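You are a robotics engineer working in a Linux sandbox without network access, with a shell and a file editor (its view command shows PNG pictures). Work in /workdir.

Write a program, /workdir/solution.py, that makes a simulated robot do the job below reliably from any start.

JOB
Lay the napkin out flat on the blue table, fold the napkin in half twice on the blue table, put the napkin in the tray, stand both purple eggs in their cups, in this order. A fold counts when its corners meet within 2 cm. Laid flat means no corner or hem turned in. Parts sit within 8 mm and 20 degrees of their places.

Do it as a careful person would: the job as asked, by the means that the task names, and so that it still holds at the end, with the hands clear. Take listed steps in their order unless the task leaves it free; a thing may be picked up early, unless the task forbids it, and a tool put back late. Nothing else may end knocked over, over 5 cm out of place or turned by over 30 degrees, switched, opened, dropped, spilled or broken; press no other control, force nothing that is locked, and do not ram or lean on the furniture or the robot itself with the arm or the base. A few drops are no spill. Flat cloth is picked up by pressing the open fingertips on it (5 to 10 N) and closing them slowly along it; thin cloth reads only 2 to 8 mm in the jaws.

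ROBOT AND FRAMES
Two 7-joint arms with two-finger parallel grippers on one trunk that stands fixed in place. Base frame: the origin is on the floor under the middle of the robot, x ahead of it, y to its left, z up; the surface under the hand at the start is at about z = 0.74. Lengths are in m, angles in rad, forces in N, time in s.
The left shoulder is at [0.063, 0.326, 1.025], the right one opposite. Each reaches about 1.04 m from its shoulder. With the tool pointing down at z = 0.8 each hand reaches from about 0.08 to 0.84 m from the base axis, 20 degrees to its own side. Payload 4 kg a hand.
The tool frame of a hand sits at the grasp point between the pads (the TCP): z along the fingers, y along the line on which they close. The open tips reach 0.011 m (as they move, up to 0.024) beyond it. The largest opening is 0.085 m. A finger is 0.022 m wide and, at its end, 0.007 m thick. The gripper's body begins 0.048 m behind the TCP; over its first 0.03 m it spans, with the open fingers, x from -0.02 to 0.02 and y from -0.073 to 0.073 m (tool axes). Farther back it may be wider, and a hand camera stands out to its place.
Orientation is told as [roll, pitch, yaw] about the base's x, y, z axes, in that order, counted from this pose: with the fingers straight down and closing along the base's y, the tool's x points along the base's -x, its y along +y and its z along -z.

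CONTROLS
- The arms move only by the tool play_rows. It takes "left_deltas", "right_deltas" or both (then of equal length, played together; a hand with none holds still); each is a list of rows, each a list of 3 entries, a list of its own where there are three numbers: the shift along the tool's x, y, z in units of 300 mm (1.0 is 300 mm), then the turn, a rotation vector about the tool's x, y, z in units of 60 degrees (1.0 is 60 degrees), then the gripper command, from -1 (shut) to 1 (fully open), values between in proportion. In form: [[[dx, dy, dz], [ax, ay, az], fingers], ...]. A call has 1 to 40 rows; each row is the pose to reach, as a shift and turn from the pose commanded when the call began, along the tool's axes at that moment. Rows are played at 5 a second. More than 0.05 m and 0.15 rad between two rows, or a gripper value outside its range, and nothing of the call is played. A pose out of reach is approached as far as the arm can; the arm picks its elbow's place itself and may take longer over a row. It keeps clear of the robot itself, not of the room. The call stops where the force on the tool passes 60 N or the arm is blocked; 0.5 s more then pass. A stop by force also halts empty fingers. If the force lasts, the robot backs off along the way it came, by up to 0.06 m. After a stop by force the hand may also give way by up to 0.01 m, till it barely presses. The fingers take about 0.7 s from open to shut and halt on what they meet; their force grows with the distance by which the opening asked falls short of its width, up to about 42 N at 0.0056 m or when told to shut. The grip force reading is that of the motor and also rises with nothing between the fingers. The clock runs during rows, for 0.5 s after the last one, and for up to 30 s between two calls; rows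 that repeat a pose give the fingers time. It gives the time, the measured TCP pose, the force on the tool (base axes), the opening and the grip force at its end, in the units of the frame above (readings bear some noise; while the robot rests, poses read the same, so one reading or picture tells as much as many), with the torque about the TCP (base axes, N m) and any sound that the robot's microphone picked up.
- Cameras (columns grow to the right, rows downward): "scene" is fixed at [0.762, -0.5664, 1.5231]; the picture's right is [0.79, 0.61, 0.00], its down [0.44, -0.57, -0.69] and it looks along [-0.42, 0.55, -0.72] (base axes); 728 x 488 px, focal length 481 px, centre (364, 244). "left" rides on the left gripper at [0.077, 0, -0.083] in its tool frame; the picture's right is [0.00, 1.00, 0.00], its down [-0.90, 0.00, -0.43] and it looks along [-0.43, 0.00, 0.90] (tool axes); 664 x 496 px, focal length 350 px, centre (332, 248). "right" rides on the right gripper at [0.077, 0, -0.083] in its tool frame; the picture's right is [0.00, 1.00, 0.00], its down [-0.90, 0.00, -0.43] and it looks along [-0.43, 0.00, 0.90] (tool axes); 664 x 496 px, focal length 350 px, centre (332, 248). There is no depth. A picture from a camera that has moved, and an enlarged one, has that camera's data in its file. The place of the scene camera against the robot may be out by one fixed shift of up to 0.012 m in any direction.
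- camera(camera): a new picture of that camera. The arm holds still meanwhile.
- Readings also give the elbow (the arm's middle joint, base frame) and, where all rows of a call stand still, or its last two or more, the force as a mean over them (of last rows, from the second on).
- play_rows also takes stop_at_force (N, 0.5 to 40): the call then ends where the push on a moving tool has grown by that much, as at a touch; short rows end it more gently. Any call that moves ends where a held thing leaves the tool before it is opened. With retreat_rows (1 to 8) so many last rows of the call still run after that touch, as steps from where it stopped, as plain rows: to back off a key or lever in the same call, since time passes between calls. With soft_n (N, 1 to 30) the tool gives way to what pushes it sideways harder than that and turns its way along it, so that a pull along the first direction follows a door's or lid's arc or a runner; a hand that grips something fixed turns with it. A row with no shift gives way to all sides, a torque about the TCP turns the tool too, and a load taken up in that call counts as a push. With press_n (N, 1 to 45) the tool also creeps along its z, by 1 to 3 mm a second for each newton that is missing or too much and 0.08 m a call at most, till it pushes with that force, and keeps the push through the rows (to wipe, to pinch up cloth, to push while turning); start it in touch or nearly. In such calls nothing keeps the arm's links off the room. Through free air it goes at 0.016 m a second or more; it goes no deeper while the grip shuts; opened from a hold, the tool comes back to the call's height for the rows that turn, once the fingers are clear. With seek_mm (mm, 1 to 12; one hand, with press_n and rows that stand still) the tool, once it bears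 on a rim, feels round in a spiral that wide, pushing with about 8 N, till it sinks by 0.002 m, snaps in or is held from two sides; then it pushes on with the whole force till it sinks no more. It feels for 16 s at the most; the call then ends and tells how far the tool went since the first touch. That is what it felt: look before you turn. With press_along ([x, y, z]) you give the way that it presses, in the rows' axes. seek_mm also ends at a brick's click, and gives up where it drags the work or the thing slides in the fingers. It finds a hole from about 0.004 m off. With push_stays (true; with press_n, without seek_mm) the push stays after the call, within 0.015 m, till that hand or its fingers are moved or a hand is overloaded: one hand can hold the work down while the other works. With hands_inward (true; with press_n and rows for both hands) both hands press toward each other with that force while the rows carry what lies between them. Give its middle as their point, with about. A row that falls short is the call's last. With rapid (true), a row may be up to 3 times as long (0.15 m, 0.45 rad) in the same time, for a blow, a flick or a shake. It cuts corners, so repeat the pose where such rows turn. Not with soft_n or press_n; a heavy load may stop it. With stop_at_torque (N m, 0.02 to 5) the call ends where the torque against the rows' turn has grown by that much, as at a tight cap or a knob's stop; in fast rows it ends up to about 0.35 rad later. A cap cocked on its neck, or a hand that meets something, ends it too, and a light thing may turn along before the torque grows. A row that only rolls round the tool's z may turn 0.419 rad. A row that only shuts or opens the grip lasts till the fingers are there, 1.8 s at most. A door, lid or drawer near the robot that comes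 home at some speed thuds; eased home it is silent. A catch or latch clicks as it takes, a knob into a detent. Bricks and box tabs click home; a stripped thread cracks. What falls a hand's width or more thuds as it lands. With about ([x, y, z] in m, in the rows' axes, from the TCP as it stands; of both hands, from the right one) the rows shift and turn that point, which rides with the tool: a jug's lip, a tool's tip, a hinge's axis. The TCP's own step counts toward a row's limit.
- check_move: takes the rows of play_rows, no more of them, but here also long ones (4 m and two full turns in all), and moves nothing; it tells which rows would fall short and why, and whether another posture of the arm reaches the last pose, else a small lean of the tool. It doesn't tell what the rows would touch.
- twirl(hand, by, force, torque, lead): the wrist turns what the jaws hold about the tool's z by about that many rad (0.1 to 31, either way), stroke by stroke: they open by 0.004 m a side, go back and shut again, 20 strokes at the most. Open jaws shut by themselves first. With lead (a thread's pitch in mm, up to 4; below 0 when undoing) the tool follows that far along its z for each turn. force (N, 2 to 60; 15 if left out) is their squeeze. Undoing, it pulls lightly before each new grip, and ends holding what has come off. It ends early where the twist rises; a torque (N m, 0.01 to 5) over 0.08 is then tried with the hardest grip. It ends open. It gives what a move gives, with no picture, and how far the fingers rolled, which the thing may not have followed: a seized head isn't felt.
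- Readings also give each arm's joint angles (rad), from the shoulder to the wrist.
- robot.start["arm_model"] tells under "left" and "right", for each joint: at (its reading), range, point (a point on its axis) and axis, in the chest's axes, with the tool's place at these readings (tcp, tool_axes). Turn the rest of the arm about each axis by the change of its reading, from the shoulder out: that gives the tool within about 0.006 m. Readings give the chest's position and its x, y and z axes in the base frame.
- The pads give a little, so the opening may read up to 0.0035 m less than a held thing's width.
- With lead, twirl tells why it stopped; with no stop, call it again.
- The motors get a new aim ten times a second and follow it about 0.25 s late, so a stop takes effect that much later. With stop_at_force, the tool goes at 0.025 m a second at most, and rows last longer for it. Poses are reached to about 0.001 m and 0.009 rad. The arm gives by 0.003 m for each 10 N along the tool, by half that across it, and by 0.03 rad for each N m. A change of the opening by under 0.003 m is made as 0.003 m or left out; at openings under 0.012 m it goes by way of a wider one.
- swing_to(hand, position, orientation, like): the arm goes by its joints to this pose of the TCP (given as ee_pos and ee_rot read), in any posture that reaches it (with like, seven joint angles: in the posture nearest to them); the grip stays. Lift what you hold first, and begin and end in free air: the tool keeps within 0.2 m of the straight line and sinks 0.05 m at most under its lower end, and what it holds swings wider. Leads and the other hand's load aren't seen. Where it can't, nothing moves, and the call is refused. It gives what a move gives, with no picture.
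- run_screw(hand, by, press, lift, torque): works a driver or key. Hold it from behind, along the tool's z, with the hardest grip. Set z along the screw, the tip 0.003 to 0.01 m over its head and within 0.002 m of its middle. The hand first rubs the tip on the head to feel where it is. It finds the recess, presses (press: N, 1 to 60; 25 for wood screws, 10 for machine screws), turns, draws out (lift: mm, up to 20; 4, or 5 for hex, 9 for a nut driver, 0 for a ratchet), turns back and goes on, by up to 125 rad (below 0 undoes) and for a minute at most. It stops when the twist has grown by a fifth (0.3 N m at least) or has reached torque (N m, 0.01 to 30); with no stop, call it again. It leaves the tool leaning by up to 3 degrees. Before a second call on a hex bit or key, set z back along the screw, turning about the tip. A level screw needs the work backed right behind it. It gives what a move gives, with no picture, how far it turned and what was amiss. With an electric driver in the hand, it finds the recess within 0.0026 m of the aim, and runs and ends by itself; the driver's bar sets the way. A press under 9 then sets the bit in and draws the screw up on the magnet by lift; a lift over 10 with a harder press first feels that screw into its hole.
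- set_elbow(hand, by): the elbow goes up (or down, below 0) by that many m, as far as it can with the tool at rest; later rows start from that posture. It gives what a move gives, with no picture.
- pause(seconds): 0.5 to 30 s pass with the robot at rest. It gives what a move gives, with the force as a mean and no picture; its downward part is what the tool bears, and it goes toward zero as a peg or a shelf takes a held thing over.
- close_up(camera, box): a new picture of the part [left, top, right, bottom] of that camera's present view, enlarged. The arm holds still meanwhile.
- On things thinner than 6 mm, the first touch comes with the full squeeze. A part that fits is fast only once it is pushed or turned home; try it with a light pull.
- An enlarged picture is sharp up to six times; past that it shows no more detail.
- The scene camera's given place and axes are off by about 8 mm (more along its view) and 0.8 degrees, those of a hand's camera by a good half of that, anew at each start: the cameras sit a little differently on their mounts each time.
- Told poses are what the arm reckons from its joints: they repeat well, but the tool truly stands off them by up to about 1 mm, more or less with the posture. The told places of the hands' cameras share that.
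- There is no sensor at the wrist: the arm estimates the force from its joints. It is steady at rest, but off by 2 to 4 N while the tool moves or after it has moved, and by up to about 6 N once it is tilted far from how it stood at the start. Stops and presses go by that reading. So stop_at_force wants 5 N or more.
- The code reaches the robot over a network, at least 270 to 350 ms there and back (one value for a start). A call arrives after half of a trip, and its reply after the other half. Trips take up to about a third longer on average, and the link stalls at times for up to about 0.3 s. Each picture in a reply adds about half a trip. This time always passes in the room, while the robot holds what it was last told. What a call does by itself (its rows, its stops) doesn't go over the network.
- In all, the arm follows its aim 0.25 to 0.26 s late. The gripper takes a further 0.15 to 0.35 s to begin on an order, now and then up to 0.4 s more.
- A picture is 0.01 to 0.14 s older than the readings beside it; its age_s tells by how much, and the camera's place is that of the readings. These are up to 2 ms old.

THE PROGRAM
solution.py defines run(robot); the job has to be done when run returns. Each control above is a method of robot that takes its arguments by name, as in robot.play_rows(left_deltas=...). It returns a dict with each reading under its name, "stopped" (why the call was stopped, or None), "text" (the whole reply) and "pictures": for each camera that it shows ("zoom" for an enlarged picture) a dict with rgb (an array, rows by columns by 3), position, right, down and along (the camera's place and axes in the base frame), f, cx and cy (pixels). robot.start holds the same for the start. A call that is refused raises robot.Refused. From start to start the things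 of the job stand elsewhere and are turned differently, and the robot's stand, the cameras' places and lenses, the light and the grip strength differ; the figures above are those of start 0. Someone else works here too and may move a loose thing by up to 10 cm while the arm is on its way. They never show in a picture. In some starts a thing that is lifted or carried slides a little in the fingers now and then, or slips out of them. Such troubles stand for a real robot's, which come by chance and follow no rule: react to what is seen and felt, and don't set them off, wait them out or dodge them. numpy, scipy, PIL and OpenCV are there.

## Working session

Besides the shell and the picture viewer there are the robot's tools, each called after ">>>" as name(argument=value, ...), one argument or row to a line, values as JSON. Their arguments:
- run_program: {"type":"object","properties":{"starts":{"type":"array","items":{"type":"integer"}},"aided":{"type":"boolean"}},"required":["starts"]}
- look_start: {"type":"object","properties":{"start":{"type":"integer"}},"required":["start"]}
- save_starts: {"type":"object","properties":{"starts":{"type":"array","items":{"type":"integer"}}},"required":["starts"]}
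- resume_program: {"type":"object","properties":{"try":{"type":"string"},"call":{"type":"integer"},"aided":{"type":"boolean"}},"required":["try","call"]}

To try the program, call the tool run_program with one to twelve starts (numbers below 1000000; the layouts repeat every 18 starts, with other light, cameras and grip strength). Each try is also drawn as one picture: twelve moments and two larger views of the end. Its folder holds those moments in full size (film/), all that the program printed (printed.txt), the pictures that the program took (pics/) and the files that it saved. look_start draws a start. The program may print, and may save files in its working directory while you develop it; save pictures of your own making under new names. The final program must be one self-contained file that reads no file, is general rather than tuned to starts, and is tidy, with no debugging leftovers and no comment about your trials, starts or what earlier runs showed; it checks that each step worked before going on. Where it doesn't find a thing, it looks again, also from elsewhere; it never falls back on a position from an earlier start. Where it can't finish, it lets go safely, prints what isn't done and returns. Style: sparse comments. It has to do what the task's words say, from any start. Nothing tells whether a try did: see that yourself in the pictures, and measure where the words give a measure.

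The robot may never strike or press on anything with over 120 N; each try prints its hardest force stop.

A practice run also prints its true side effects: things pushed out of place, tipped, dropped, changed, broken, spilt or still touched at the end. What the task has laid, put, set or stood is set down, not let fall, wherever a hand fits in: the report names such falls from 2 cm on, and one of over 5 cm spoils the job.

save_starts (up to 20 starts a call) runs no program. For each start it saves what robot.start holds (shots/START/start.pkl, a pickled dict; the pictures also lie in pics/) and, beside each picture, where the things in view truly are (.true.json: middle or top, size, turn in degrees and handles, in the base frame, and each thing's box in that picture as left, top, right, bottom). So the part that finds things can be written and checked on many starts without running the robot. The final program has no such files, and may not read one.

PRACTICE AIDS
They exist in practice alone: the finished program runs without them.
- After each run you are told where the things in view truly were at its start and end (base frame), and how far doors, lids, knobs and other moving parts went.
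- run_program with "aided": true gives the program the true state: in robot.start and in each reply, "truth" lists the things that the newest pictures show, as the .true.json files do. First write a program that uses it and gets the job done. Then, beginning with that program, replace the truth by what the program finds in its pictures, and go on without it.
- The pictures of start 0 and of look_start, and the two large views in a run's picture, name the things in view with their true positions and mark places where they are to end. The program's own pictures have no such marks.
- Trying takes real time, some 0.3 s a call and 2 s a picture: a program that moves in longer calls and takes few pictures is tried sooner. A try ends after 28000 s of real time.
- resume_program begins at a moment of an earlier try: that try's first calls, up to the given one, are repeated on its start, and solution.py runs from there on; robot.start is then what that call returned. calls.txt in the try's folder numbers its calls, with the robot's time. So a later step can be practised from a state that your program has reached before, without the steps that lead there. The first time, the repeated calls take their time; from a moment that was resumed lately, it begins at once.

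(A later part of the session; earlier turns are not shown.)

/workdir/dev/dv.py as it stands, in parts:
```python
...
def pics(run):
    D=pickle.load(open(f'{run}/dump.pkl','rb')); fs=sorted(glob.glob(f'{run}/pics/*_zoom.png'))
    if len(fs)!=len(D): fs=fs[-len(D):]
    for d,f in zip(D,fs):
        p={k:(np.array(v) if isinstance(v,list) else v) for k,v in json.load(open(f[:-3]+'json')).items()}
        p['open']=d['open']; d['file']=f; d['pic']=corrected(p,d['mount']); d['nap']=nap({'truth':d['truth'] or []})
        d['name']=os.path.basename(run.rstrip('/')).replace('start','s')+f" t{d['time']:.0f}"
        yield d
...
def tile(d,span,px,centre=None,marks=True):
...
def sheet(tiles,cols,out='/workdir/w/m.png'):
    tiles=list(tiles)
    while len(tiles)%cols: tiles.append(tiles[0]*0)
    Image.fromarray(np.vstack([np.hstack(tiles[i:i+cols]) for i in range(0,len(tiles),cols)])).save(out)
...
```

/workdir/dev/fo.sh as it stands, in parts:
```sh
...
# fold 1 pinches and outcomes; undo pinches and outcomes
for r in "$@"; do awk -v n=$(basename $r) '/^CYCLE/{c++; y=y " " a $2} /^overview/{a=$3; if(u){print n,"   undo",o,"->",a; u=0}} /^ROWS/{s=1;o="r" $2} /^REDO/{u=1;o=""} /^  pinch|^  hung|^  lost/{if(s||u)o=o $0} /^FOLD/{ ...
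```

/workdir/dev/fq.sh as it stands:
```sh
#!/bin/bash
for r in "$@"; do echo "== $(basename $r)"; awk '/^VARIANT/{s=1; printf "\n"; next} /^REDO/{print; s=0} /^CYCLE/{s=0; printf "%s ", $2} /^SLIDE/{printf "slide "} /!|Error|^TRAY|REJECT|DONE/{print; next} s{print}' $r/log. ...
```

```bash
cd /workdir/dev && F='^w|@(carried|look|lifted|landed|opened|swept)|FOLD|corner|missed|lost|!|Error|TRAY|REDO|REJECT|pinch' ./fq.sh ../runs/078_* | cut -c1-200
```

```text
== 078_start20

w1 w-1 
   ! 150 stopped in row 7 (left hand): the held thing left the tool; the commanded pose is now the measured one
  pinch 150 [(l 0,-0 0.0545),(r -0,-0 0.0528)]
  pinch 175.5 [(l -0.01,0 0.002),(r -0,-0 0.0059)]
  pinch 187.1 [(r -0,-0 0.0036)]
  @landed [-9,-12,-3] [4,-6,-7] B [-2,27,3] [-9,30,4] [0.002,0.0036]
  @look [-10,-12,-5] [4,-6,-7] B [0,28,5] [-9,30,4] FOLD 212.8 0.47 gap [10,16]  l 183 13 0.93 [7,-12]  r 153 5 0.93 [5,1]
  pinch 228.3 [(l 0.25,-0.03 0.0026),(r -0.2,-0.03 0.002)]
  missed 0.0026 0.002
  @look [-360,2,6] [-353,1,0] B [-1,0,0] [-2,0,0] FOLD 248.7 0.47 gap [9,17]  l 185 12 0.93 [6,-12]  r 160 14 -0.06 False
  pinch 263.6 [(l 0.25,-0.02 0.0023),(r -0.2,-0.03 0.0033)]
  @lifted [-290,-11,101] [-288,-21,96] B [-1,0,0] [-1,0,0] [0.0023,0.0033]
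  @carried [-53,-22,39] [-48,-25,35] B [0,1,0] [2,1,-2] [0.0023,0.0033]
  @opened [17,-47,7] [-1,-42,7] B [0,2,0] [2,3,-1]
  @swept [28,-52,0] [7,-56,5] B [2,4,0] [3,4,-1]
  @swept [30,-52,0] [11,-45,3] B [-2,6,0] [-1,6,-1]
  @look [29,-53,0] [10,-47,3] B [-1,7,0] [-1,6,-1] FOLD 314.1 0.28 gap 75 REDO 314.1
== 078_start23

w1 w1 w-1T    ! 216.5 right hand out of reach,approached as far as the arm can: row 6 (row 6: joint 4 at its end (1 is at the shoulder); short by 0.02 m and 0 rad)
  pinch 255 [(l 0.01,-0 0.0029),(r 0.01,-0.01 0.0021)]
  @landed [3,11,-7] [-14,10,-6] B [3,23,-1] [5,27,1] [0.0029,0.0021]
   ! 276.1 right hand out of reach,approached as far as the arm can: row 5 (row 5: joint 4,6 at its end (1 is at the shoulder); short by 0.016 m and 0 rad)
  @look [3,11,-7] [-15,11,-5] B [3,23,-1] [6,26,0] FOLD 280.8 0.49 gap [14,19]  l 164 5 0.97 [2,-1]  r 181 13 0.97 [5,12]
  pinch 297.7 [(l 0.24,-0.03 0.0073),(r -0.2,-0.03 0.0052)]
  @lifted [-270,-12,99] [-283,-40,71] B [-4,3,0] [-4,3,0] [0.0029,0.0023]
  @carried [-14,-22,35] [-37,-43,3] B [-3,4,0] [-3,5,-3] [0.0031,0.0023]
   ! 311.2 right hand out of reach,approached as far as the arm can: row 1 (row 1: the arm would meet the other arm; short by 0.009 m and 0 rad)
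  @opened [19,-12,6] [11,-32,21] B [-3,4,0] [-3,5,-5]
  @swept [18,-11,6] [17,-30,15] B [-3,3,0] [-3,4,-5]
   ! 323.8 left hand out of reach,approached as far as the arm can: row 5 (row 5: the arm would meet the other arm; short by 0.013 m and 0 rad)
  @swept [18,-11,6] [17,-30,15] B [-3,3,0] [-3,4,-5]
   ! 333.1 left hand out of reach,approached as far as the arm can: row 5 (row 5: the arm would meet the other arm; short by 0.004 m and 0.035 rad)
  @look [18,-11,6] [17,-30,15] B [-3,3,0] [-3,4,-5] FOLD 348.5 0.26 gap 38  l [180,187,182,167] 7 -0.3 False
  pinch 368.5 [(r -0,-0 0.0036)]
TRAY 398.8 gap 36 0.24 true off [4,-10] seen [2,-3]  l [164,193,186,149] 15 0.46 False
REJECT
== 078_start26

w1 
  pinch 114.2 [(l -0,0.01 0.0021),(r -0.01,0 0.0021)]
  @landed [0,-4,-5] [3,-4,-4] B [17,24,4] [18,27,3] [0.0021,0.0021]
  @look [-1,-5,-5] [2,-4,-4] B [18,25,4] [19,27,3] FOLD 139 0.5 gap [6,7]  l 178 5 0.99 [4,-6]  r 179 3 0.98 [3,1]
  pinch 154 [(l 0.25,-0.03 0.008),(r -0.2,-0.03 0.0053)]
  @lifted [-284,-27,91] [-278,-26,80] B [-5,3,0] [-4,2,0] [0.0036,0.0023]
  @carried [-51,-31,25] [-47,-32,17] B [1,5,0] [2,5,1] [0.0036,0.0023]
  @opened [26,-26,0] [11,-28,12] B [1,6,0] [2,5,0]
  @swept [25,-26,0] [12,-27,12] B [1,4,0] [2,4,0]
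  @swept [26,-24,0] [15,-20,12] B [-3,6,0] [-2,5,0]
  @look [26,-24,0] [15,-20,13] B [-3,6,0] [-2,5,-1] FOLD 203.1 0.27 gap 39  l [179,191,188,180] 22 0.97 [19,-9]
  pinch 219 [(r 0,-0.01 0.0023)]
TRAY 249.1 gap 37 0.26 true off [4,-7] seen [5,-2]  l [165,191,193,168] 21 0.94 [19,-14]
REJECT
== 078_start27

w1 
  pinch 127.9 [(l 0.01,-0 0.0023),(r 0.02,-0 0.0056)]
  pinch 143.9 [(r 0.02,-0.01 0.002)]
  @landed [5,-13,-7] [2,-6,-2] B [-7,64,7] [-9,67,3] [0.0023,0.002]
   ! 164.2 right hand out of reach,approached as far as the arm can: row 6 (row 6: joint 4 at its end (1 is at the shoulder); short by 0.012 m and 0 rad)
   ! 166.7 right hand out of reach,approached as far as the arm can: row 4 (row 4: joint 4 at its end (1 is at the shoulder); short by 0.017 m and 0 rad)
  @look [2,-14,-5] [2,-6,-1] B [-4,64,5] [-9,67,3] FOLD 171.3 0.51 gap [6,15]  l 176 3 0.97 [3,-13]  r 180 5 0.98 [5,1]
  pinch 186.6 [(l 0.25,-0.04 0.0059),(r -0.21,-0.03 0.005)]
  missed 0.0026 0.002
  @look [-346,-31,1] [-354,-26,0] B [-31,13,0] [-30,11,0] FOLD 212.8 0.48 gap [9,14]  l 179 2 0.97 [3,-15]  r 177 15 0.72 False
   ! 226.8 the left forearm leant on something,up to 8 N
   ! 231 the left forearm leant on something,up to 29 N
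  pinch 231 [(l 0.24,0.01 0.0056),(r -0.19,-0.05 0)]
  missed 0.0056 0
   ! 232.1 the right forearm leant on something,up to 11 N
   ! 235.8 the right forearm leant on something,up to 19 N
   ! 237.8 the left forearm leant on something,up to 16 N
   ! 237.8 stopped in row 5 (left hand): the arm was blocked (forearm on the other arm); the commanded pose is now the measured one
   ! 242.3 left hand out of reach,approached as far as the arm can: row 15 (row 15: joint 1 at its end (1 is at the shoulder); short by 0.006 m and 0 rad)
   ! 242.3 the left forearm leant on something,up to 10 N
  @look [-359,-16,0] [-353,-4,1] B [0,0,0] [1,0,0] FOLD 252.2 0.48 gap [13,13]  l 180 2 0.98 [3,-14]  r 178 14 0.53 False
  pinch 269 [(l 0.25,0.01 0.0076),(r -0.19,-0.06 0.002)]
  missed 0.0076 0.002
   ! 280.4 left hand out of reach,approached as far as the arm can: row 14 (row 14: joint 1 at its end (1 is at the shoulder); short by 0.01 m and 0 rad)
  @look [-350,-4,1] [-356,-12,11] B [0,0,0] [0,0,0] FOLD 290.4 0.48 gap [13,14] REDO 290.4
== 078_start28

w1 
   ! 116.3 stopped in row 7 (right hand): the held thing left the tool; the commanded pose is now the measured one
  pinch 116.3 [(l -0,-0.01 0.0528),(r -0,-0.01 0.0544)]
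  pinch 130.4 [(l -0,-0 0.0067),(r -0.01,-0 0.0076)]
  pinch 149.5 [(l -0,0 0.0065),(r -0,0 0.006)]
  @look [-286,-5,5] [-290,-7,-6] B [-31,-3,0] [-36,-6,-1] FOLD 157.2 0.81 gap [286,290] REDO 157.2
w1 
  pinch 255.4 [(l 0,-0 0.0067),(r -0,-0 0.0056)]
  pinch 276.5 [(l -0,0 0.0029),(r -0,-0.01 0.01)]
  pinch 295.2 [(r -0,-0 0.0065)]
  @look [-295,-2,3] [-260,-8,-8] B [-36,4,0] [-53,-1,0] FOLD 303.5 0.77 gap [260,295] REDO 303.5
w-1 
   ! 399.6 stopped in row 8 (left hand): the held thing left the tool; the commanded pose is now the measured one
  pinch 399.6 [(l 0,0 0.0528),(r -0,0 0.0499)]
   ! 414 stopped in row 8 (right hand): the held thing left the tool; the commanded pose is now the measured one
  pinch 414 [(l -0,0 0.0524),(r -0,-0 0.0559)]
   ! 426.5 stopped in row 2 (right hand): the held thing left the tool; the commanded pose is now the measured one
  @look [-302,-3,1] [-274,-4,-6] B [-28,1,1] [-43,-5,0] FOLD 432.9 0.79 gap [275,302] REDO 432.9
== 078_start30

w1 w-1 
  pinch 161.6 [(l -0,-0 0.0097),(r -0.01,0 0.0021)]
  pinch 180.9 [(l -0,0 0.0021)]
  @landed [1,-1,-6] [3,-2,-8] B [18,13,6] [47,11,4] [0.0021,0.0021]
  @look [1,-1,-6] [4,-2,-8] B [18,13,6] [45,10,4] FOLD 207.6 0.51 gap [6,9]  l 175 1 0.99 [0,-1]  r 179 2 0.98 [3,0]
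  pinch 223.6 [(l 0.25,-0.03 0.0025),(r -0.2,-0.04 0.0036)]
  @lifted [-273,-8,96] [-289,-25,76] B [-3,-3,0] [-3,-3,0] [0.0025,0.0036]
  @carried [-35,-12,21] [-44,-24,22] B [-3,-2,0] [-3,-2,-2] [0.0021,0.0036]
  @opened [12,-14,14] [4,-15,11] B [-3,-2,0] [-3,-1,-2]
  @swept [35,-5,0] [39,-17,2] B [-2,-2,0] [-2,-1,-4]
  @swept [35,-5,0] [37,-16,1] B [-4,-2,0] [-4,-1,-4]
  @look [35,-5,0] [37,-16,1] B [-4,-2,0] [-4,-1,-4] FOLD 274.3 0.28 gap 41  l [193,181,192,182] 7 0.99 [9,-27]
  pinch 290.8 [(r 0,0.01 0.0015)]
TRAY 320.8 gap 37 0.26 true off [4,-5] seen [5,-3]  l [180,163,193,182] 10 0.72 [7,-3]
== 078_start33

w1 w-1 
  pinch 160.2 [(l 0.01,-0 0.0041),(r 0.02,-0.02 0.0019)]
  @landed [-2,-9,0] [3,-8,-1] B [5,35,0] [20,36,1] [0.0024,0.0019]
   ! 179.7 right hand out of reach,approached as far as the arm can: row 6 (row 6: joint 4 at its end (1 is at the shoulder); short by 0.014 m and 0 rad)
   ! 181.8 right hand out of reach,approached as far as the arm can: row 4 (row 4: joint 4 at its end (1 is at the shoulder); short by 0.009 m and 0 rad)
  @look [-2,-9,0] [3,-7,-1] B [5,35,0] [20,35,1] FOLD 186.4 0.51 gap [8,9]  l 176 6 0.98 [2,-8]  r 181 6 0.99 [6,2]
  pinch 202.2 [(l 0.24,-0.04 0.0067),(r -0.21,-0.03 0.0019)]
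  missed 0.0067 0.0019
  @look [-347,-11,3] [-344,-14,2] B [-5,-1,1] [-5,-1,0] FOLD 222.7 0.49 gap [4,9]  l 178 5 0.99 [2,-8]  r 177 14 -0.28 False
  pinch 238.4 [(l 0.24,-0.03 0.0055),(r -0.21,-0.02 0.0072)]
  @lifted [-300,-53,76] [-279,-65,49] B [0,0,0] [0,0,0] [0.0031,0.0029]
  @carried [-67,-25,11] [-57,-56,9] B [4,-1,0] [5,1,-1] [0.0041,0.0029]
  @opened [22,-16,6] [-59,-62,5] B [4,-1,0] [5,1,-1]
  @swept [21,-17,6] [-59,-61,5] B [4,-2,0] [6,0,-1]
  @swept [21,-14,4] [6,-19,15] B [1,-2,0] [2,0,-1]
  @look [21,-14,3] [7,-16,12] B [1,-2,0] [2,0,-1] FOLD 290.9 0.27 gap 34  l [177,187,192,179] 17 0.97 [14,-15]
  pinch 305.9 [(r 0.06,-0.39 0.0024)]
TRAY 332.4 gap 33 0.26 true off [4,-10] seen [3,-7]  l [168,192,201,165] 18 0.91 [16,-25]
REJECT
== 078_start34

w1 w-1T    ! 102.1 stopped in row 4 (right hand): the force on the tool changed by as much as was asked; the commanded pose now lies on the rows line,as far along as the tool got
  pinch 194.2 [(l -0,0 0.0023),(r -0,0 0.0023)]
  @landed [3,4,-10] [0,2,-1] B [6,5,6] [43,9,1] [0.0023,0.0023]
  @look [3,3,-10] [0,3,-1] B [7,6,6] [42,9,1] FOLD 222 0.47 gap [3,11]  l 166 4 0.98 [2,-1]  r 165 5 0.98 [5,3]
  pinch 238.3 [(l 0.25,-0.02 0.0053),(r -0.2,-0.03 0.0027)]
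  @lifted [-285,-31,80] [-283,-26,72] B [-4,0,0] [-3,-1,0] [0.0023,0.0027]
  @carried [-42,-29,7] [-39,-24,4] B [-4,0,0] [-3,1,-1] [0.0023,0.0027]
  @opened [15,-23,13] [7,-25,17] B [-3,1,0] [-3,1,0]
  @swept [22,-19,11] [24,-25,18] B [-3,6,0] [-2,7,0]
  @swept [24,-18,3] [31,-23,9] B [-5,7,0] [-5,8,0]
  @look [24,-18,4] [31,-23,9] B [-5,7,0] [-5,8,0] FOLD 288.7 0.26 gap 40  l [180,182,193,170] 25 0.98 [28,0]
  pinch 324.5 [(r 0,0 0.0019)]
TRAY 356.6 gap 38 0.25 true off [10,-12] seen [9,-9]
REJECT
== 078_start35

w1 w-1T    ! 126 right hand out of reach,approached as far as the arm can: row 5 (row 5: joint 4 at its end (1 is at the shoulder); short by 0.02 m and 0 rad)
   ! 154 stopped in row 5 (left hand): the force on the tool passed its limit at 60 N (the readings are from after the stop); the commanded pose is now the measured one
w-1 
  pinch 257.4 [(l 0.01,-0 0.003),(r 0.01,-0 0.0019)]
  @landed [5,7,-8] [-6,13,0] B [1,-4,-1] [0,0,0] [0.003,0.0019]
   ! 275.8 right hand out of reach,approached as far as the arm can: row 6 (row 6: joint 4,6 at its end (1 is at the shoulder); short by 0.013 m and 0 rad)
   ! 278 right hand out of reach,approached as far as the arm can: row 4 (row 4: joint 4,6 at its end (1 is at the shoulder); short by 0.02 m and 0 rad)
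  @look [5,7,-8] [-6,14,1] B [1,-4,-1] [0,-1,0] FOLD 282.8 0.49 gap [12,15]  l 165 4 0.96 [1,-2]  r 184 11 0.9 [4,11]
  pinch 298.6 [(l 0.25,-0.03 0.007),(r -0.21,-0.03 0.0044)]
  @lifted [-282,-24,84] [-276,-20,100] B [-1,0,0] [-2,-1,0] [0.0033,0.003]
  @carried [-48,-33,27] [-40,-33,45] B [2,0,0] [2,0,0] [0.0041,0.0037]
  @opened [7,-20,16] [12,-15,12] B [2,0,0] [2,0,0]
  @swept [7,-19,16] [12,-14,11] B [2,0,0] [2,0,0]
  @swept [24,-15,3] [15,-10,10] B [14,-3,0] [14,-2,0]
  @look [21,-12,3] [15,-8,6] B [14,-3,0] [14,-1,-1] FOLD 349.5 0.26 gap 25  l [176,177,191,182] 13 0.9 [13,-6]
  pinch 366.1 [(r 0,-0 0.0022)]
TRAY 397.7 gap 30 0.25 true off [8,-4] seen [10,-3]
REJECT
== 078_start36

w1 
  pinch 128 [(l -0,-0 0.0096),(r -0,-0.01 0.0019)]
  pinch 147.5 [(l 0,0.01 0.0079)]
  pinch 165.2 [(l 0,0 0.004)]
  @landed [8,3,3] [1,5,0] B [-36,-35,3] [44,-42,4] [0.004,0.0019]
  @look [7,3,3] [0,5,0] B [-35,-36,3] [45,-42,4] FOLD 192.2 0.5 gap [5,9]  l 175 5 0.98 [11,0]  r 180 4 0.99 [5,4]
  pinch 208.8 [(l 0.25,-0.04 0.0024),(r -0.2,-0.03 0.0043)]
  @lifted [-274,-5,89] [-292,-21,77] B [-3,0,0] [-3,1,0] [0.0024,0.0036]
  @carried [-50,-19,15] [-53,-40,19] B [-2,3,0] [-3,3,-1] [0.0024,0.0036]
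  @opened [8,-12,11] [-2,-19,15] B [-2,3,-1] [-3,3,-3]
  @swept [9,-9,8] [-3,-15,14] B [-2,4,-1] [-3,4,-4]
  @swept [12,-6,2] [22,-14,0] B [-5,5,-3] [-6,5,-6]
  @look [12,-6,1] [23,-15,-1] B [-5,5,-2] [-6,5,-5] FOLD 259.4 0.26 gap 35  l [176,189,188,184] 22 0.67 False
  pinch 276 [(r -0,0 0.0016)]
TRAY 303 gap 26 0.25 true off [7,5] seen [6,7]
REJECT
== 078_start37

w1 
  pinch 124.9 [(l 0.02,0 0.002),(r 0.02,0 0.0064)]
  pinch 138.2 [(r 0.01,0 0.002)]
  @landed [0,-4,-3] [2,-3,-3] B [-8,0,5] [24,2,2] [0.002,0.002]
  @look [0,-4,-4] [2,-3,-3] B [-8,0,5] [24,2,2] FOLD 163 0.51 gap [5,6]  l 178 4 0.98 [3,-7]  r 180 3 0.98 [4,2]
  pinch 179.3 [(l 0.25,-0.02 0.0048),(r -0.19,-0.03 0.0024)]
  @lifted [-271,-18,84] [-250,-27,58] B [-5,2,1] [-5,2,0] [0.002,0.0024]
  @carried [-43,-22,15] [-35,-30,17] B [1,-1,1] [1,0,0] [0.002,0.0024]
  @opened [-45,-19,7] [-40,-24,7] B [1,0,1] [0,0,-1]
  @swept [39,-19,8] [24,-23,16] B [2,3,-1] [2,3,-2]
  @swept [57,-14,0] [53,-22,15] B [3,3,-1] [3,4,-3]
  @look [57,-14,0] [53,-22,15] B [3,3,-1] [3,4,-4] FOLD 229 0.28 gap 63  l [191,189,204,182] 18 0.94 [19,-29]
  pinch 245.1 [(r 0,0 0.002)]
TRAY 272.2 gap 59 0.27 true off [4,-10] seen [6,1]  l [182,172,198,175] 15 0.69 [17,-9]
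== 078_start39

w1 
  pinch 121.5 [(l 0.02,-0 0.0074),(r 0.01,-0.01 0.002)]
  pinch 137 [(l 0.01,-0 0.002)]
  @landed [31,15,1] [-2,15,-2] B [37,-9,0] [65,-6,1] [0.002,0.002]
   ! 155.4 right hand out of reach,approached as far as the arm can: row 6 (row 6: joint 4 at its end (1 is at the shoulder); short by 0.014 m and 0 rad)
   ! 157.7 right hand out of reach,approached as far as the arm can: row 4 (row 4: joint 4 at its end (1 is at the shoulder); short by 0.011 m and 0 rad)
  @look [30,15,-1] [-3,15,-1] B [38,-9,1] [66,-6,0] FOLD 162.1 0.52 gap [15,33]  l 189 18 0.98 [33,-3]  r 175 6 0.99 [3,15]
  pinch 178 [(l 0.25,-0.04 0.0031),(r -0.21,-0.02 0.0043)]
  missed 0.0027 0.002
  @look [-333,11,6] [-344,2,0] B [-18,-20,0] [-18,-20,0] FOLD 199.7 0.49 gap [15,33]  l 194 18 0.98 [34,-5]  r 170 10 0.42 False
  pinch 215.4 [(l 0.25,-0.03 0.0035),(r -0.21,-0.02 0.0109)]
  @lifted [-272,-1,90] [-299,-66,48] B [0,-1,0] [-1,-1,0] [0.0031,0.0109]
  @carried [4,-27,27] [-69,-99,1] B [-5,8,1] [0,10,-1] [0.0031,0.0109]
  @opened [19,-23,0] [-49,-89,32] B [-5,12,2] [-1,16,-1]
  @swept [19,-23,-1] [-47,-102,0] B [-5,12,2] [-1,15,-1]
  @swept [19,-22,1] [-45,-105,0] B [-12,13,2] [-6,17,0]
  @look [19,-22,1] [-45,-105,0] B [-12,13,2] [-6,17,0] FOLD 265.9 0.27 gap 114  l [177,206,180,181] 19 -0.5 False
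  pinch 285 [(r 0.08,-0.36 0.0023)]
TRAY 313.5 gap 115 0.27 true off [8,-14] seen [5,-13]
REJECT
```

```bash
cd /workdir/dev && cat dv.py | head -40; cat strip_pics.py
```

```text
import pickle, json, glob, os, sys
from PIL import Image
_d=os.path.dirname(os.path.abspath(__file__))
exec(open(_d+'/core.py').read()); exec(open(_d+'/vis.py').read())
def pics(run):
    D=pickle.load(open(f'{run}/dump.pkl','rb')); fs=sorted(glob.glob(f'{run}/pics/*_zoom.png'))
    if len(fs)!=len(D): fs=fs[-len(D):]
    for d,f in zip(D,fs):
        p={k:(np.array(v) if isinstance(v,list) else v) for k,v in json.load(open(f[:-3]+'json')).items()}
        p['open']=d['open']; d['file']=f; d['pic']=corrected(p,d['mount']); d['nap']=nap({'truth':d['truth'] or []})
        d['name']=os.path.basename(run.rstrip('/')).replace('start','s')+f" t{d['time']:.0f}"
        yield d
def rgb(d):
    d['pic']['rgb']=np.array(Image.open(d['file']).convert('RGB')); return d['pic']
def tile(d,span,px,centre=None,marks=True):
    pic=rgb(d); T=d['nap']
    c=np.array(centre if centre is not None else T['centre'][:2] if T else onto(pic,[332,248],TABLE))
    pl=Plan(pic,c-span/2,c+span/2+span/px,0.741,span/px); im=np.ascontiguousarray(pl.rgb[:px,:px][::-1,::-1].clip(0,255).astype('u1'))
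    if T and marks:
        for j,q in enumerate(T['own_corners']):
            rc=(np.array(q[:2])-pl.lo)/pl.res; P=(int(px-1-rc[1]),int(px-1-rc[0]))
            cv2.circle(im,P,2,(255,0,0),-1); cv2.putText(im,f"{j}",(P[0]+3,P[1]),0,0.4,(255,0,0),1)
    cv2.putText(im,d['name']+(f" {T['lies_open']}" if T else '')+' '+d['tag'],(2,11),0,0.4,(255,255,255),1)
    return im
def sheet(tiles,cols,out='/workdir/w/m.png'):
    tiles=list(tiles)
    while len(tiles)%cols: tiles.append(tiles[0]*0)
    Image.fromarray(np.vstack([np.hstack(tiles[i:i+cols]) for i in range(0,len(tiles),cols)])).save(out)
def high(d): return d['pic']['position'][2]>1.2 and d['time']>73
if __name__=='__main__':
    cols,span,px=int(sys.argv[1]),float(sys.argv[2]),int(sys.argv[3]); cond=sys.argv[4]
    sheet([tile(d,span,px) for r in sys.argv[5:] for d in pics(r) if eval(cond,globals(),dict(d=d,t=d['time'],tag=d['tag']))][:60],cols)
from dv import *
cols,w=int(sys.argv[1]),int(sys.argv[2]); T=[]
for r in sys.argv[4:]:
    for d in pics(r):
        tag=d['tag']
        if eval(sys.argv[3]):
            im=np.array(Image.open(d['file']).convert('RGB')); im=cv2.resize(im,(w,w*3//4),interpolation=cv2.INTER_AREA)
            cv2.putText(im,tag,(2,12),0,0.45,(255,0,0),1); T.append(im)
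sheet(T,cols)
```

```bash
cd /workdir/dev && grep -n "SLANT =" job_v68.py; for r in ../runs/06[4-9]_* ../runs/070_* ../runs/077_*; do [ -f $r/log.txt ] && echo "$(basename $r) $(awk '/^VARIANT/{s=1;next} /FOLD/{s=0} s&&/pinch|left the tool/{print}' $r/log.txt | sed -E "s/\('(l|r)[a-z]+', \[([^]]*)\], [0-9.]+, /\1/g; s/.*left the tool.*/X/; s/  pinch [0-9.]+ //; s/[][),]//g; s/0\.00//g" | tr '\n' ';')"; done | awk 'NF>1' | cut -c1-110 | column -c 200
```

```text
15:SLANT = 1.0bash: column: command not found
```

```bash
cd /workdir/dev && python dv.py 4 0.46 380 "tag in ('pressed','folded') and t<(165 if 's28' in d['name'] else 130 if 's36' in d['name'] else 220 if 's20' in d['name'] else 170)" ../runs/078_start28 ../runs/078_start36 ../runs/078_start20 ../runs/078_start30 ../runs/078_start39; sed -n 1,200p ../runs/078_start28/calls.txt | awk '$2>100 && $2<160' | cut -c1-260 | head -20
```

```text
33 100.3 s play_rows
34 102.1 s play_rows
35 103.3 s play_rows
36 107.1 s play_rows
37 107.4 s close_up
38 109.2 s play_rows
39 109.5 s close_up
40 114.1 s play_rows
41 116.3 s play_rows
42 122.6 s play_rows
43 124.4 s play_rows
44 130.4 s play_rows
45 137.2 s play_rows
46 139.0 s play_rows
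47 149.5 s play_rows
48 153.3 s play_rows
49 157.2 s play_rows
50 157.6 s close_up
51 159.2 s play_rows
52 159.6 s close_up
```

View /workdir/w/m.png

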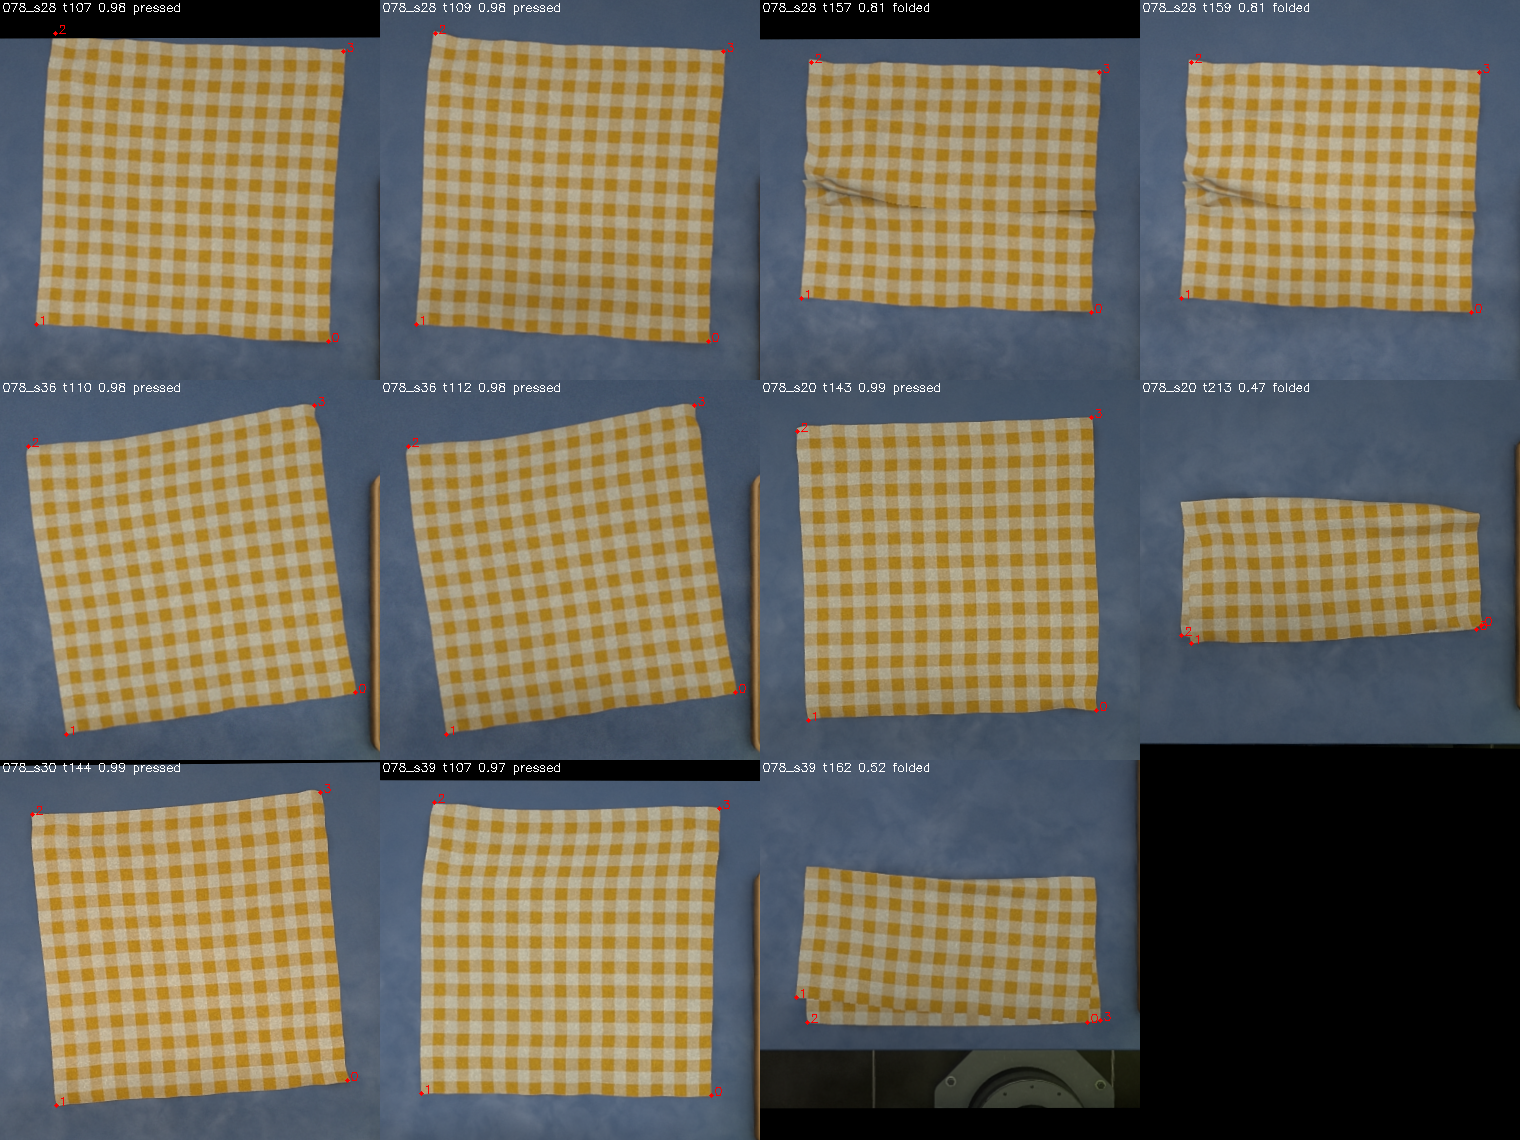

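```bash
cd /workdir/dev && for r in ../runs/06[4-9]_* ../runs/070_* ../runs/077_*; do [ -f $r/log.txt ] && echo "$(basename $r | sed s/start/s/) $(awk '/^VARIANT/{s=1;next} /FOLD/{s=0} s&&/pinch|left the tool/{print}' $r/log.txt | sed -E "s/\('(l|r)[a-z]+', \[([^]]*)\], [0-9.]+, /\1/g; s/.*left the tool.*/X/; s/  pinch [0-9.]+ //; s/[][),]//g; s/0\.00//g" | tr '\n' ';')"; done | awk 'NF>1' | cut -c1-70 | paste - - - ; grep -A12 -m1 "^VARIANT" ../runs/078_start28/log.txt | cut -c1-220
```

```text
069_s30 l21 r21;l36;	069_s31 l19 r19;l24;	069_s32 l19 r89;l41;
069_s33 l19 r0.0;	069_s34 l19 r87;l57;	069_s35 l19 r15;l52;
069_s36 l19 r19;l53;	069_s37 l16 r2;l52;X;	069_s38 l2 r2;l24;
069_s39 l16 r16;l51;	069_s40 l16 r76;l0.0;	069_s41 l22 r19;l3;
070_s30 l21 r21;	070_s31 l19 r6;l72;	070_s33 l19 r19;l31;
070_s34 l15 r19;l61 r15;l19;l19;l23;	070_s35 l15 r19;l3;	070_s36 l29 r19;l53;
070_s37 l2 r16;l52;	070_s38 l2 r2;l54;	070_s39 l16 r16;
070_s40 l8 r16;	070_s41 l15 r15;l37;	077_s30 l21 r21;
077_s32 X;l0.0532 r0.054;X;l0.0424 r0.0416;X;	077_s33 l31 r53;	077_s34 l19 r23;
077_s35 l85 r3;X;l85 r3;l52;	077_s36 l19 r19;	077_s37 l24 r24;
077_s38 l24 r24;	077_s39 l23 r2;	077_s40 l24 r36;
077_s41 l19 r0.01;r19;		
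VARIANT {'limit': 330, 'accept': 1, 'edge': 1, 'short': 0.068, 'aside': 0.0095, 'press': 10, 'bias': 0.0015, 'tilt': 0}
   ! 116.3 stopped in row 7 (right hand): the held thing left the tool; the commanded pose is now the measured one
  pinch 116.3 [('left', [-0.0, -0.01], 1.53, 0.0528), ('right', [-0.0, -0.01], 4.66, 0.0544)]
  pinch 130.4 [('left', [-0.0, -0.0], 1.53, 0.0067), ('right', [-0.01, -0.0], 4.65, 0.0076)]
  pinch 149.5 [('left', [-0.0, 0.0], 1.53, 0.0065), ('right', [-0.0, 0.0], 4.65, 0.006)]
overview 157.2 0.81 top 0.764 [290, 351, 286, 349] z [9, 1, 6, 3] area 0.828  c1k1:0.96(2,2) c3k1:0.96(4,-2) c2k0:0.94(5,3) c0k2:0.89(0,-3)
  @look [-286,-5,5] [-290,-7,-6] B [-31,-3,0] [-36,-6,-1] []
FOLD 157.2 open 0.81 gap [286, 290]
REDO 157.2
overview 159.2 0.81 top 0.764 [290, 351, 286, 349] z [9, 1, 6, 3] area 0.828  c1k1:0.95(1,3) c2k0:0.94(5,3) c3k1:0.94(4,-1) c0k2:0.93(0,-2)
CYCLE w1 0.289 [0.7012, 0.3704] C [0.6938, 0.0768] C
  pinch 170.0 [('left', [0.04, 0.0], 1.43, 0.0048), ('right', [0.02, -0.19], 4.61, 0.0019)]
  laid 187.0 1 0.289 True False
```

```bash
cd /workdir/dev && diff <(sed -n '/def pinch/,/def holding/p' job_v68.py) <(sed -n '/def pinch/,/def holding/p' job.py); diff <(sed -n '/^def grip_at/,/^def room/p' job_v68.py) <(sed -n '/^def grip_at/,/^def room/p' job.py); for r in ../runs/06[0-8]_*; do [ -f $r/log.txt ] && echo "$(basename $r | sed s/start/s/) $(grep -B4 -m1 -E '^  hung|@pinched' $r/log.txt | grep -E 'pinch |left the tool' | sed -E "s/\('(l|r)[a-z]+', \[([^]]*)\], [0-9.]+, /\1/g; s/.*left the tool.*/X/; s/  pinch [0-9.]+ //; s/[][),]//g; s/0\.00//g" | tr '\n' ';')"; done | awk 'NF>1' | cut -c1-70 | paste - - - - ; for s in 20 28 30 36 34 26; do grep -m1 -E "^  pinch" ../runs/078_start$s/log.txt; awk '/^VARIANT/{s=1} s&&/pinch/{print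; exit}' ../runs/078_start$s/log.txt; done
```

```text
1c1
<     def pinch(self, grips, tries, least=None, most=0.02, step=0.006, press=7):
---
>     def pinch(self, grips, tries, least=HELD, most=0.02, step=0.006, press=7):
19c19
<             todo = {h: g for h, g in grips.items() if not (least[h] if least else HELD) < A.width(h) < most}
---
>             todo = {h: g for h, g in grips.items() if not least < A.width(h) < most}
062_s24 l19 r19;	063_s24 l19 r19;	064_s24 l17 r0.0;r17;	067_s30 l0.0 r21;l21;
067_s31 l19 r0.0;r19;	067_s32 l16 r16;	067_s33 l0.0 r0.0;l19 r19;	067_s34 l08 r0.0;l19 r15;
067_s36 l16 r16;	067_s37 l12 r16;	067_s38 l07 r14;l2;	067_s39 l12 r0.0;r2;
067_s40 l0.0 r0.0;l2 r2;	067_s41 l11 r0.0;r37;	068_s30 l15 r21;	068_s31 l53 r19;
068_s32 l19 r19;	068_s33 l24 r24;	068_s34 l0.0 r19;l19;	068_s35 l19 r3;
068_s36 l19 r19;	068_s37 l24 r28;	068_s38 l2 r2;	068_s39 l23 r23;
068_s40 l2 r2;	068_s41 l19 r19;		
  pinch 32.4 [('left', [-0.04, 0.04], 3.89, 0.0023), ('right', [0.08, -0.05], 5.3, 0.002)]
  pinch 150.0 [('left', [0.0, -0.0], 1.6, 0.0545), ('right', [-0.0, -0.0], 4.74, 0.0528)]
  pinch 29.2 [('left', [-0.01, 0.04], 3.31, 0.0019), ('right', [-0.18, -0.26], 3.99, 0.0019)]
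  pinch 116.3 [('left', [-0.0, -0.01], 1.53, 0.0528), ('right', [-0.0, -0.01], 4.66, 0.0544)]
  pinch 31.2 [('left', [-0.04, 0.02], 4.0, 0.004), ('right', [-0.22, -0.14], 3.56, 0.0021)]
  pinch 161.6 [('left', [-0.0, -0.0], 1.66, 0.0097), ('right', [-0.01, 0.0], 4.8, 0.0021)]
  pinch 33.3 [('left', [0.0, 0.04], 2.93, 0.0048), ('right', [0.02, -0.33], 4.67, 0.0019)]
  pinch 128.0 [('left', [-0.0, -0.0], 1.72, 0.0096), ('right', [-0.0, -0.01], 4.85, 0.0019)]
  pinch 30.9 [('left', [-0.03, 0.03], 3.75, 0.0019), ('right', [-0.04, -0.08], 3.79, 0.0019)]
  pinch 194.2 [('left', [-0.0, 0.0], 1.64, 0.0023), ('right', [-0.0, 0.0], 4.79, 0.0023)]
  pinch 30.2 [('left', [-0.0, 0.04], 3.04, 0.0023), ('right', [-0.32, -0.13], 3.39, 0.0021)]
  pinch 114.2 [('left', [-0.0, 0.01], 1.6, 0.0021), ('right', [-0.01, 0.0], 4.74, 0.0021)]
```

```bash
cd /workdir/dev && cat > t34.py <<'E'
from dv import *
T=[]
for r in sys.argv[1:]:
    ds=[d for d in pics(r)]
    i=[k for k,d in enumerate(ds) if d['tag']=='landed']
    if not i: continue
    i=i[0]; f0=[d for d in ds[i:] if d['tag']=='folded'][0]
    c=np.array(f0['nap']['centre'][:2])
    row=[tile(f0,0.42,620,c)[140:480]]
    for d in ds[i-1:i+1]:
        row.append(cv2.resize(np.array(Image.open(d['file']).convert('RGB')),(453,340),interpolation=cv2.INTER_AREA))
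    cv2.putText(row[0],f0['name'],(2,11),0,0.4,(255,255,255),1)
    T.append(np.hstack(row))
sheet(T,1)
E
python t34.py ../runs/078_start34 ../runs/078_start35 ../runs/078_start23 ../runs/078_start26
```

```text
(no output)
```

View /workdir/w/m.png

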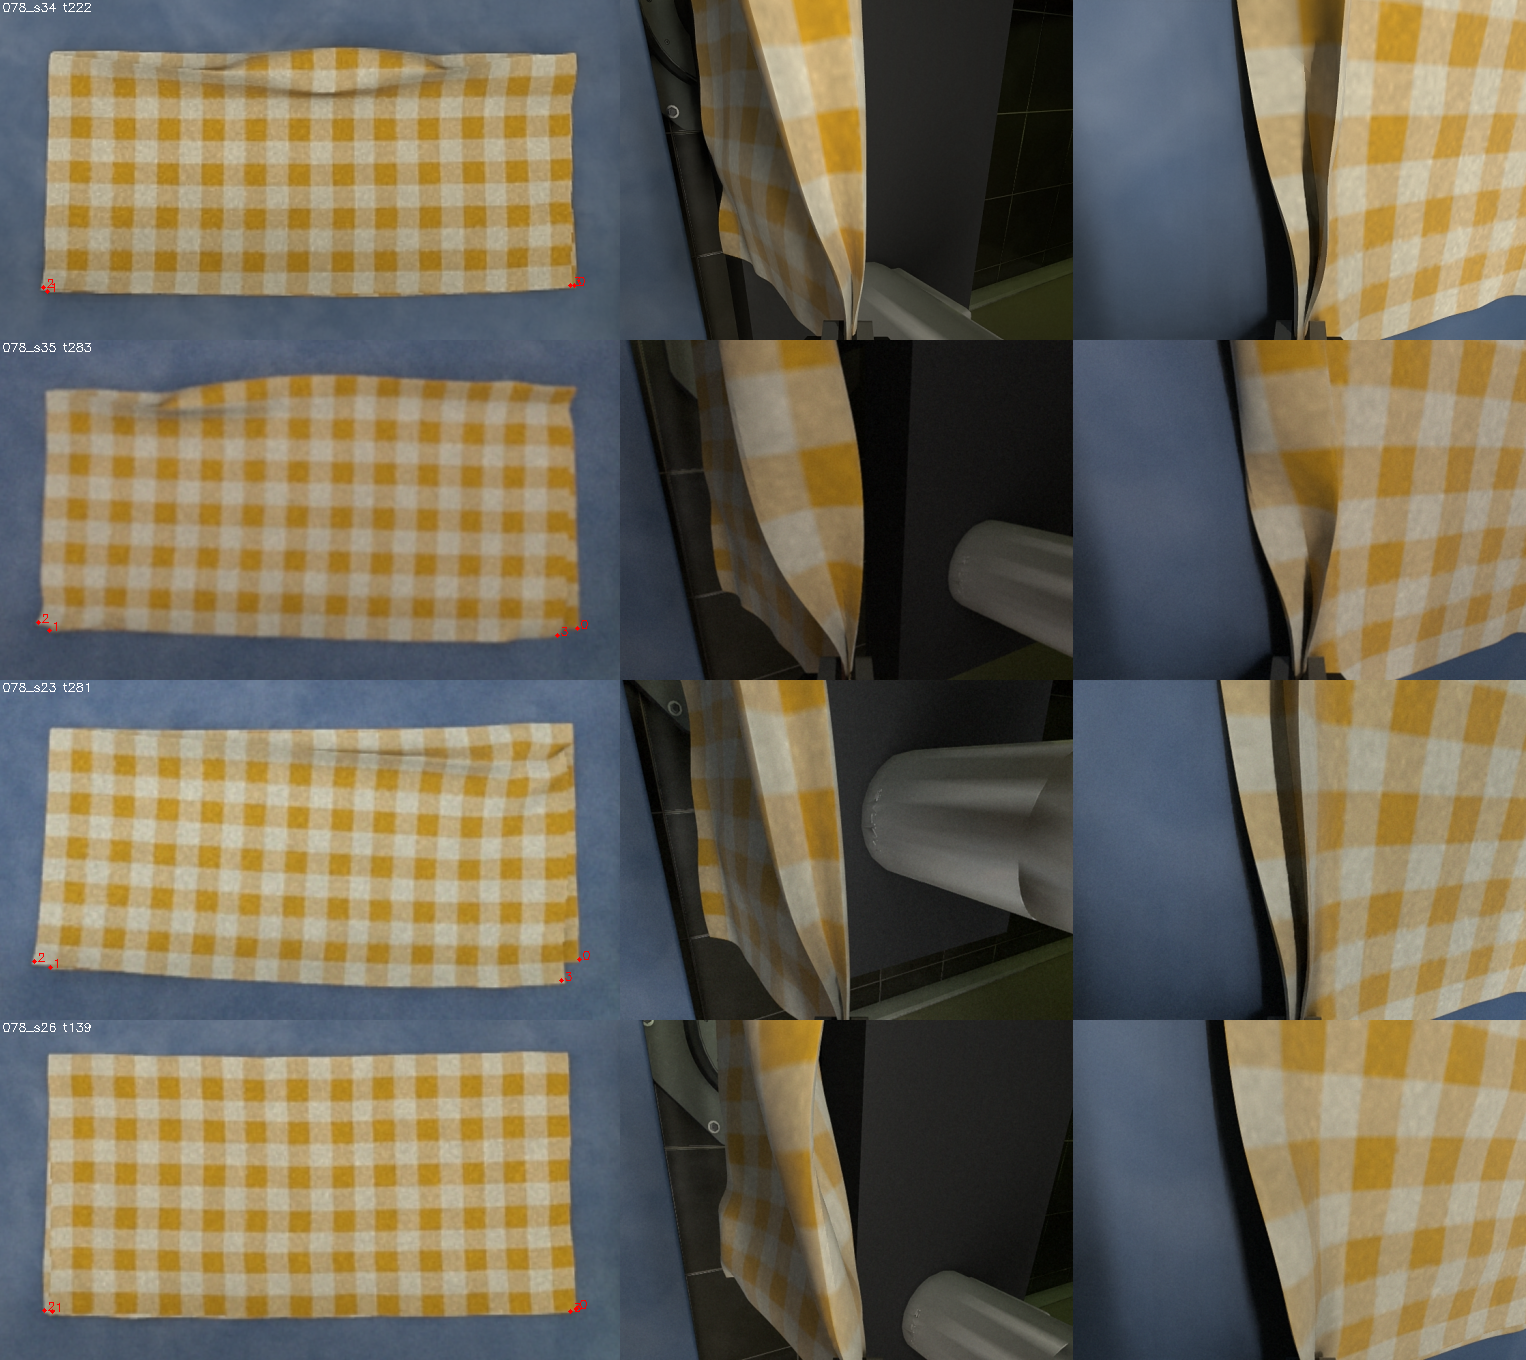

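```bash
cd /workdir/dev && for r in ../runs/068_* ../runs/067_*; do grep -E "@(start|carried|opened|swept|pressed)" $r/log.txt | tail -5 | python3 -c "
import sys,json,re
o=[];mv=None
for l in sys.stdin:
    t=l.split(); c=json.loads(t[1])
    if t[0]=='@start': mv=[i for i in range(4) if c[i][0]<-170]; o.append(str([c[i][:2] for i in range(4)]).replace(' ',''));continue
    if mv: o.append(t[0][1:3]+str([c[i][:2] for i in mv]).replace(' ',''))
if o: print('$(basename $r | sed s/start/s/)',*o)
"; done
```

```text
067_s30 [[-367,-10],[-11,-11],[-1,-5],[-357,-2]]
067_s31 [[-359,-5],[-355,-15],[-1,-4],[-5,-9]] ca[[-50,-5],[-15,-21]] op[[-33,-5],[-7,-20]] sw[[-22,-8],[-12,-20]] pr[[-7,1],[-15,-13]]
067_s32 [[-363,-19],[-9,-23],[-2,-6],[-360,-11]] ca[[-29,-11],[-38,-5]] op[[-49,-2],[4,-2]] sw[[-42,6],[8,1]] pr[[-42,6],[8,2]]
067_s33 [[-354,-7],[-2,-4],[1,-37],[-337,-18]]
067_s34 [[-358,-2],[-3,-4],[-2,-1],[-360,-8]] ca[[-54,-6],[-54,-10]] op[[-7,-5],[2,-6]] sw[[-8,-3],[-1,-5]] pr[[-9,-2],[0,-5]]
067_s37 [[-366,-9],[-8,-7],[-3,-9],[-316,-48]]
067_s40 [[-363,-11],[-358,-11],[-4,-6],[-9,-3]] ca[[-36,-2],[-32,-19]] op[[1,-7],[-24,-30]] sw[[50,12],[54,-15]] pr[[50,12],[54,-13]]
067_s41 [[-364,-8],[-6,-24],[0,-5],[-358,-4]] ca[[-50,-18],[-25,-19]] op[[-1,-17],[7,-6]] sw[[3,-15],[7,-4]] pr[[4,-16],[7,-5]]
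```

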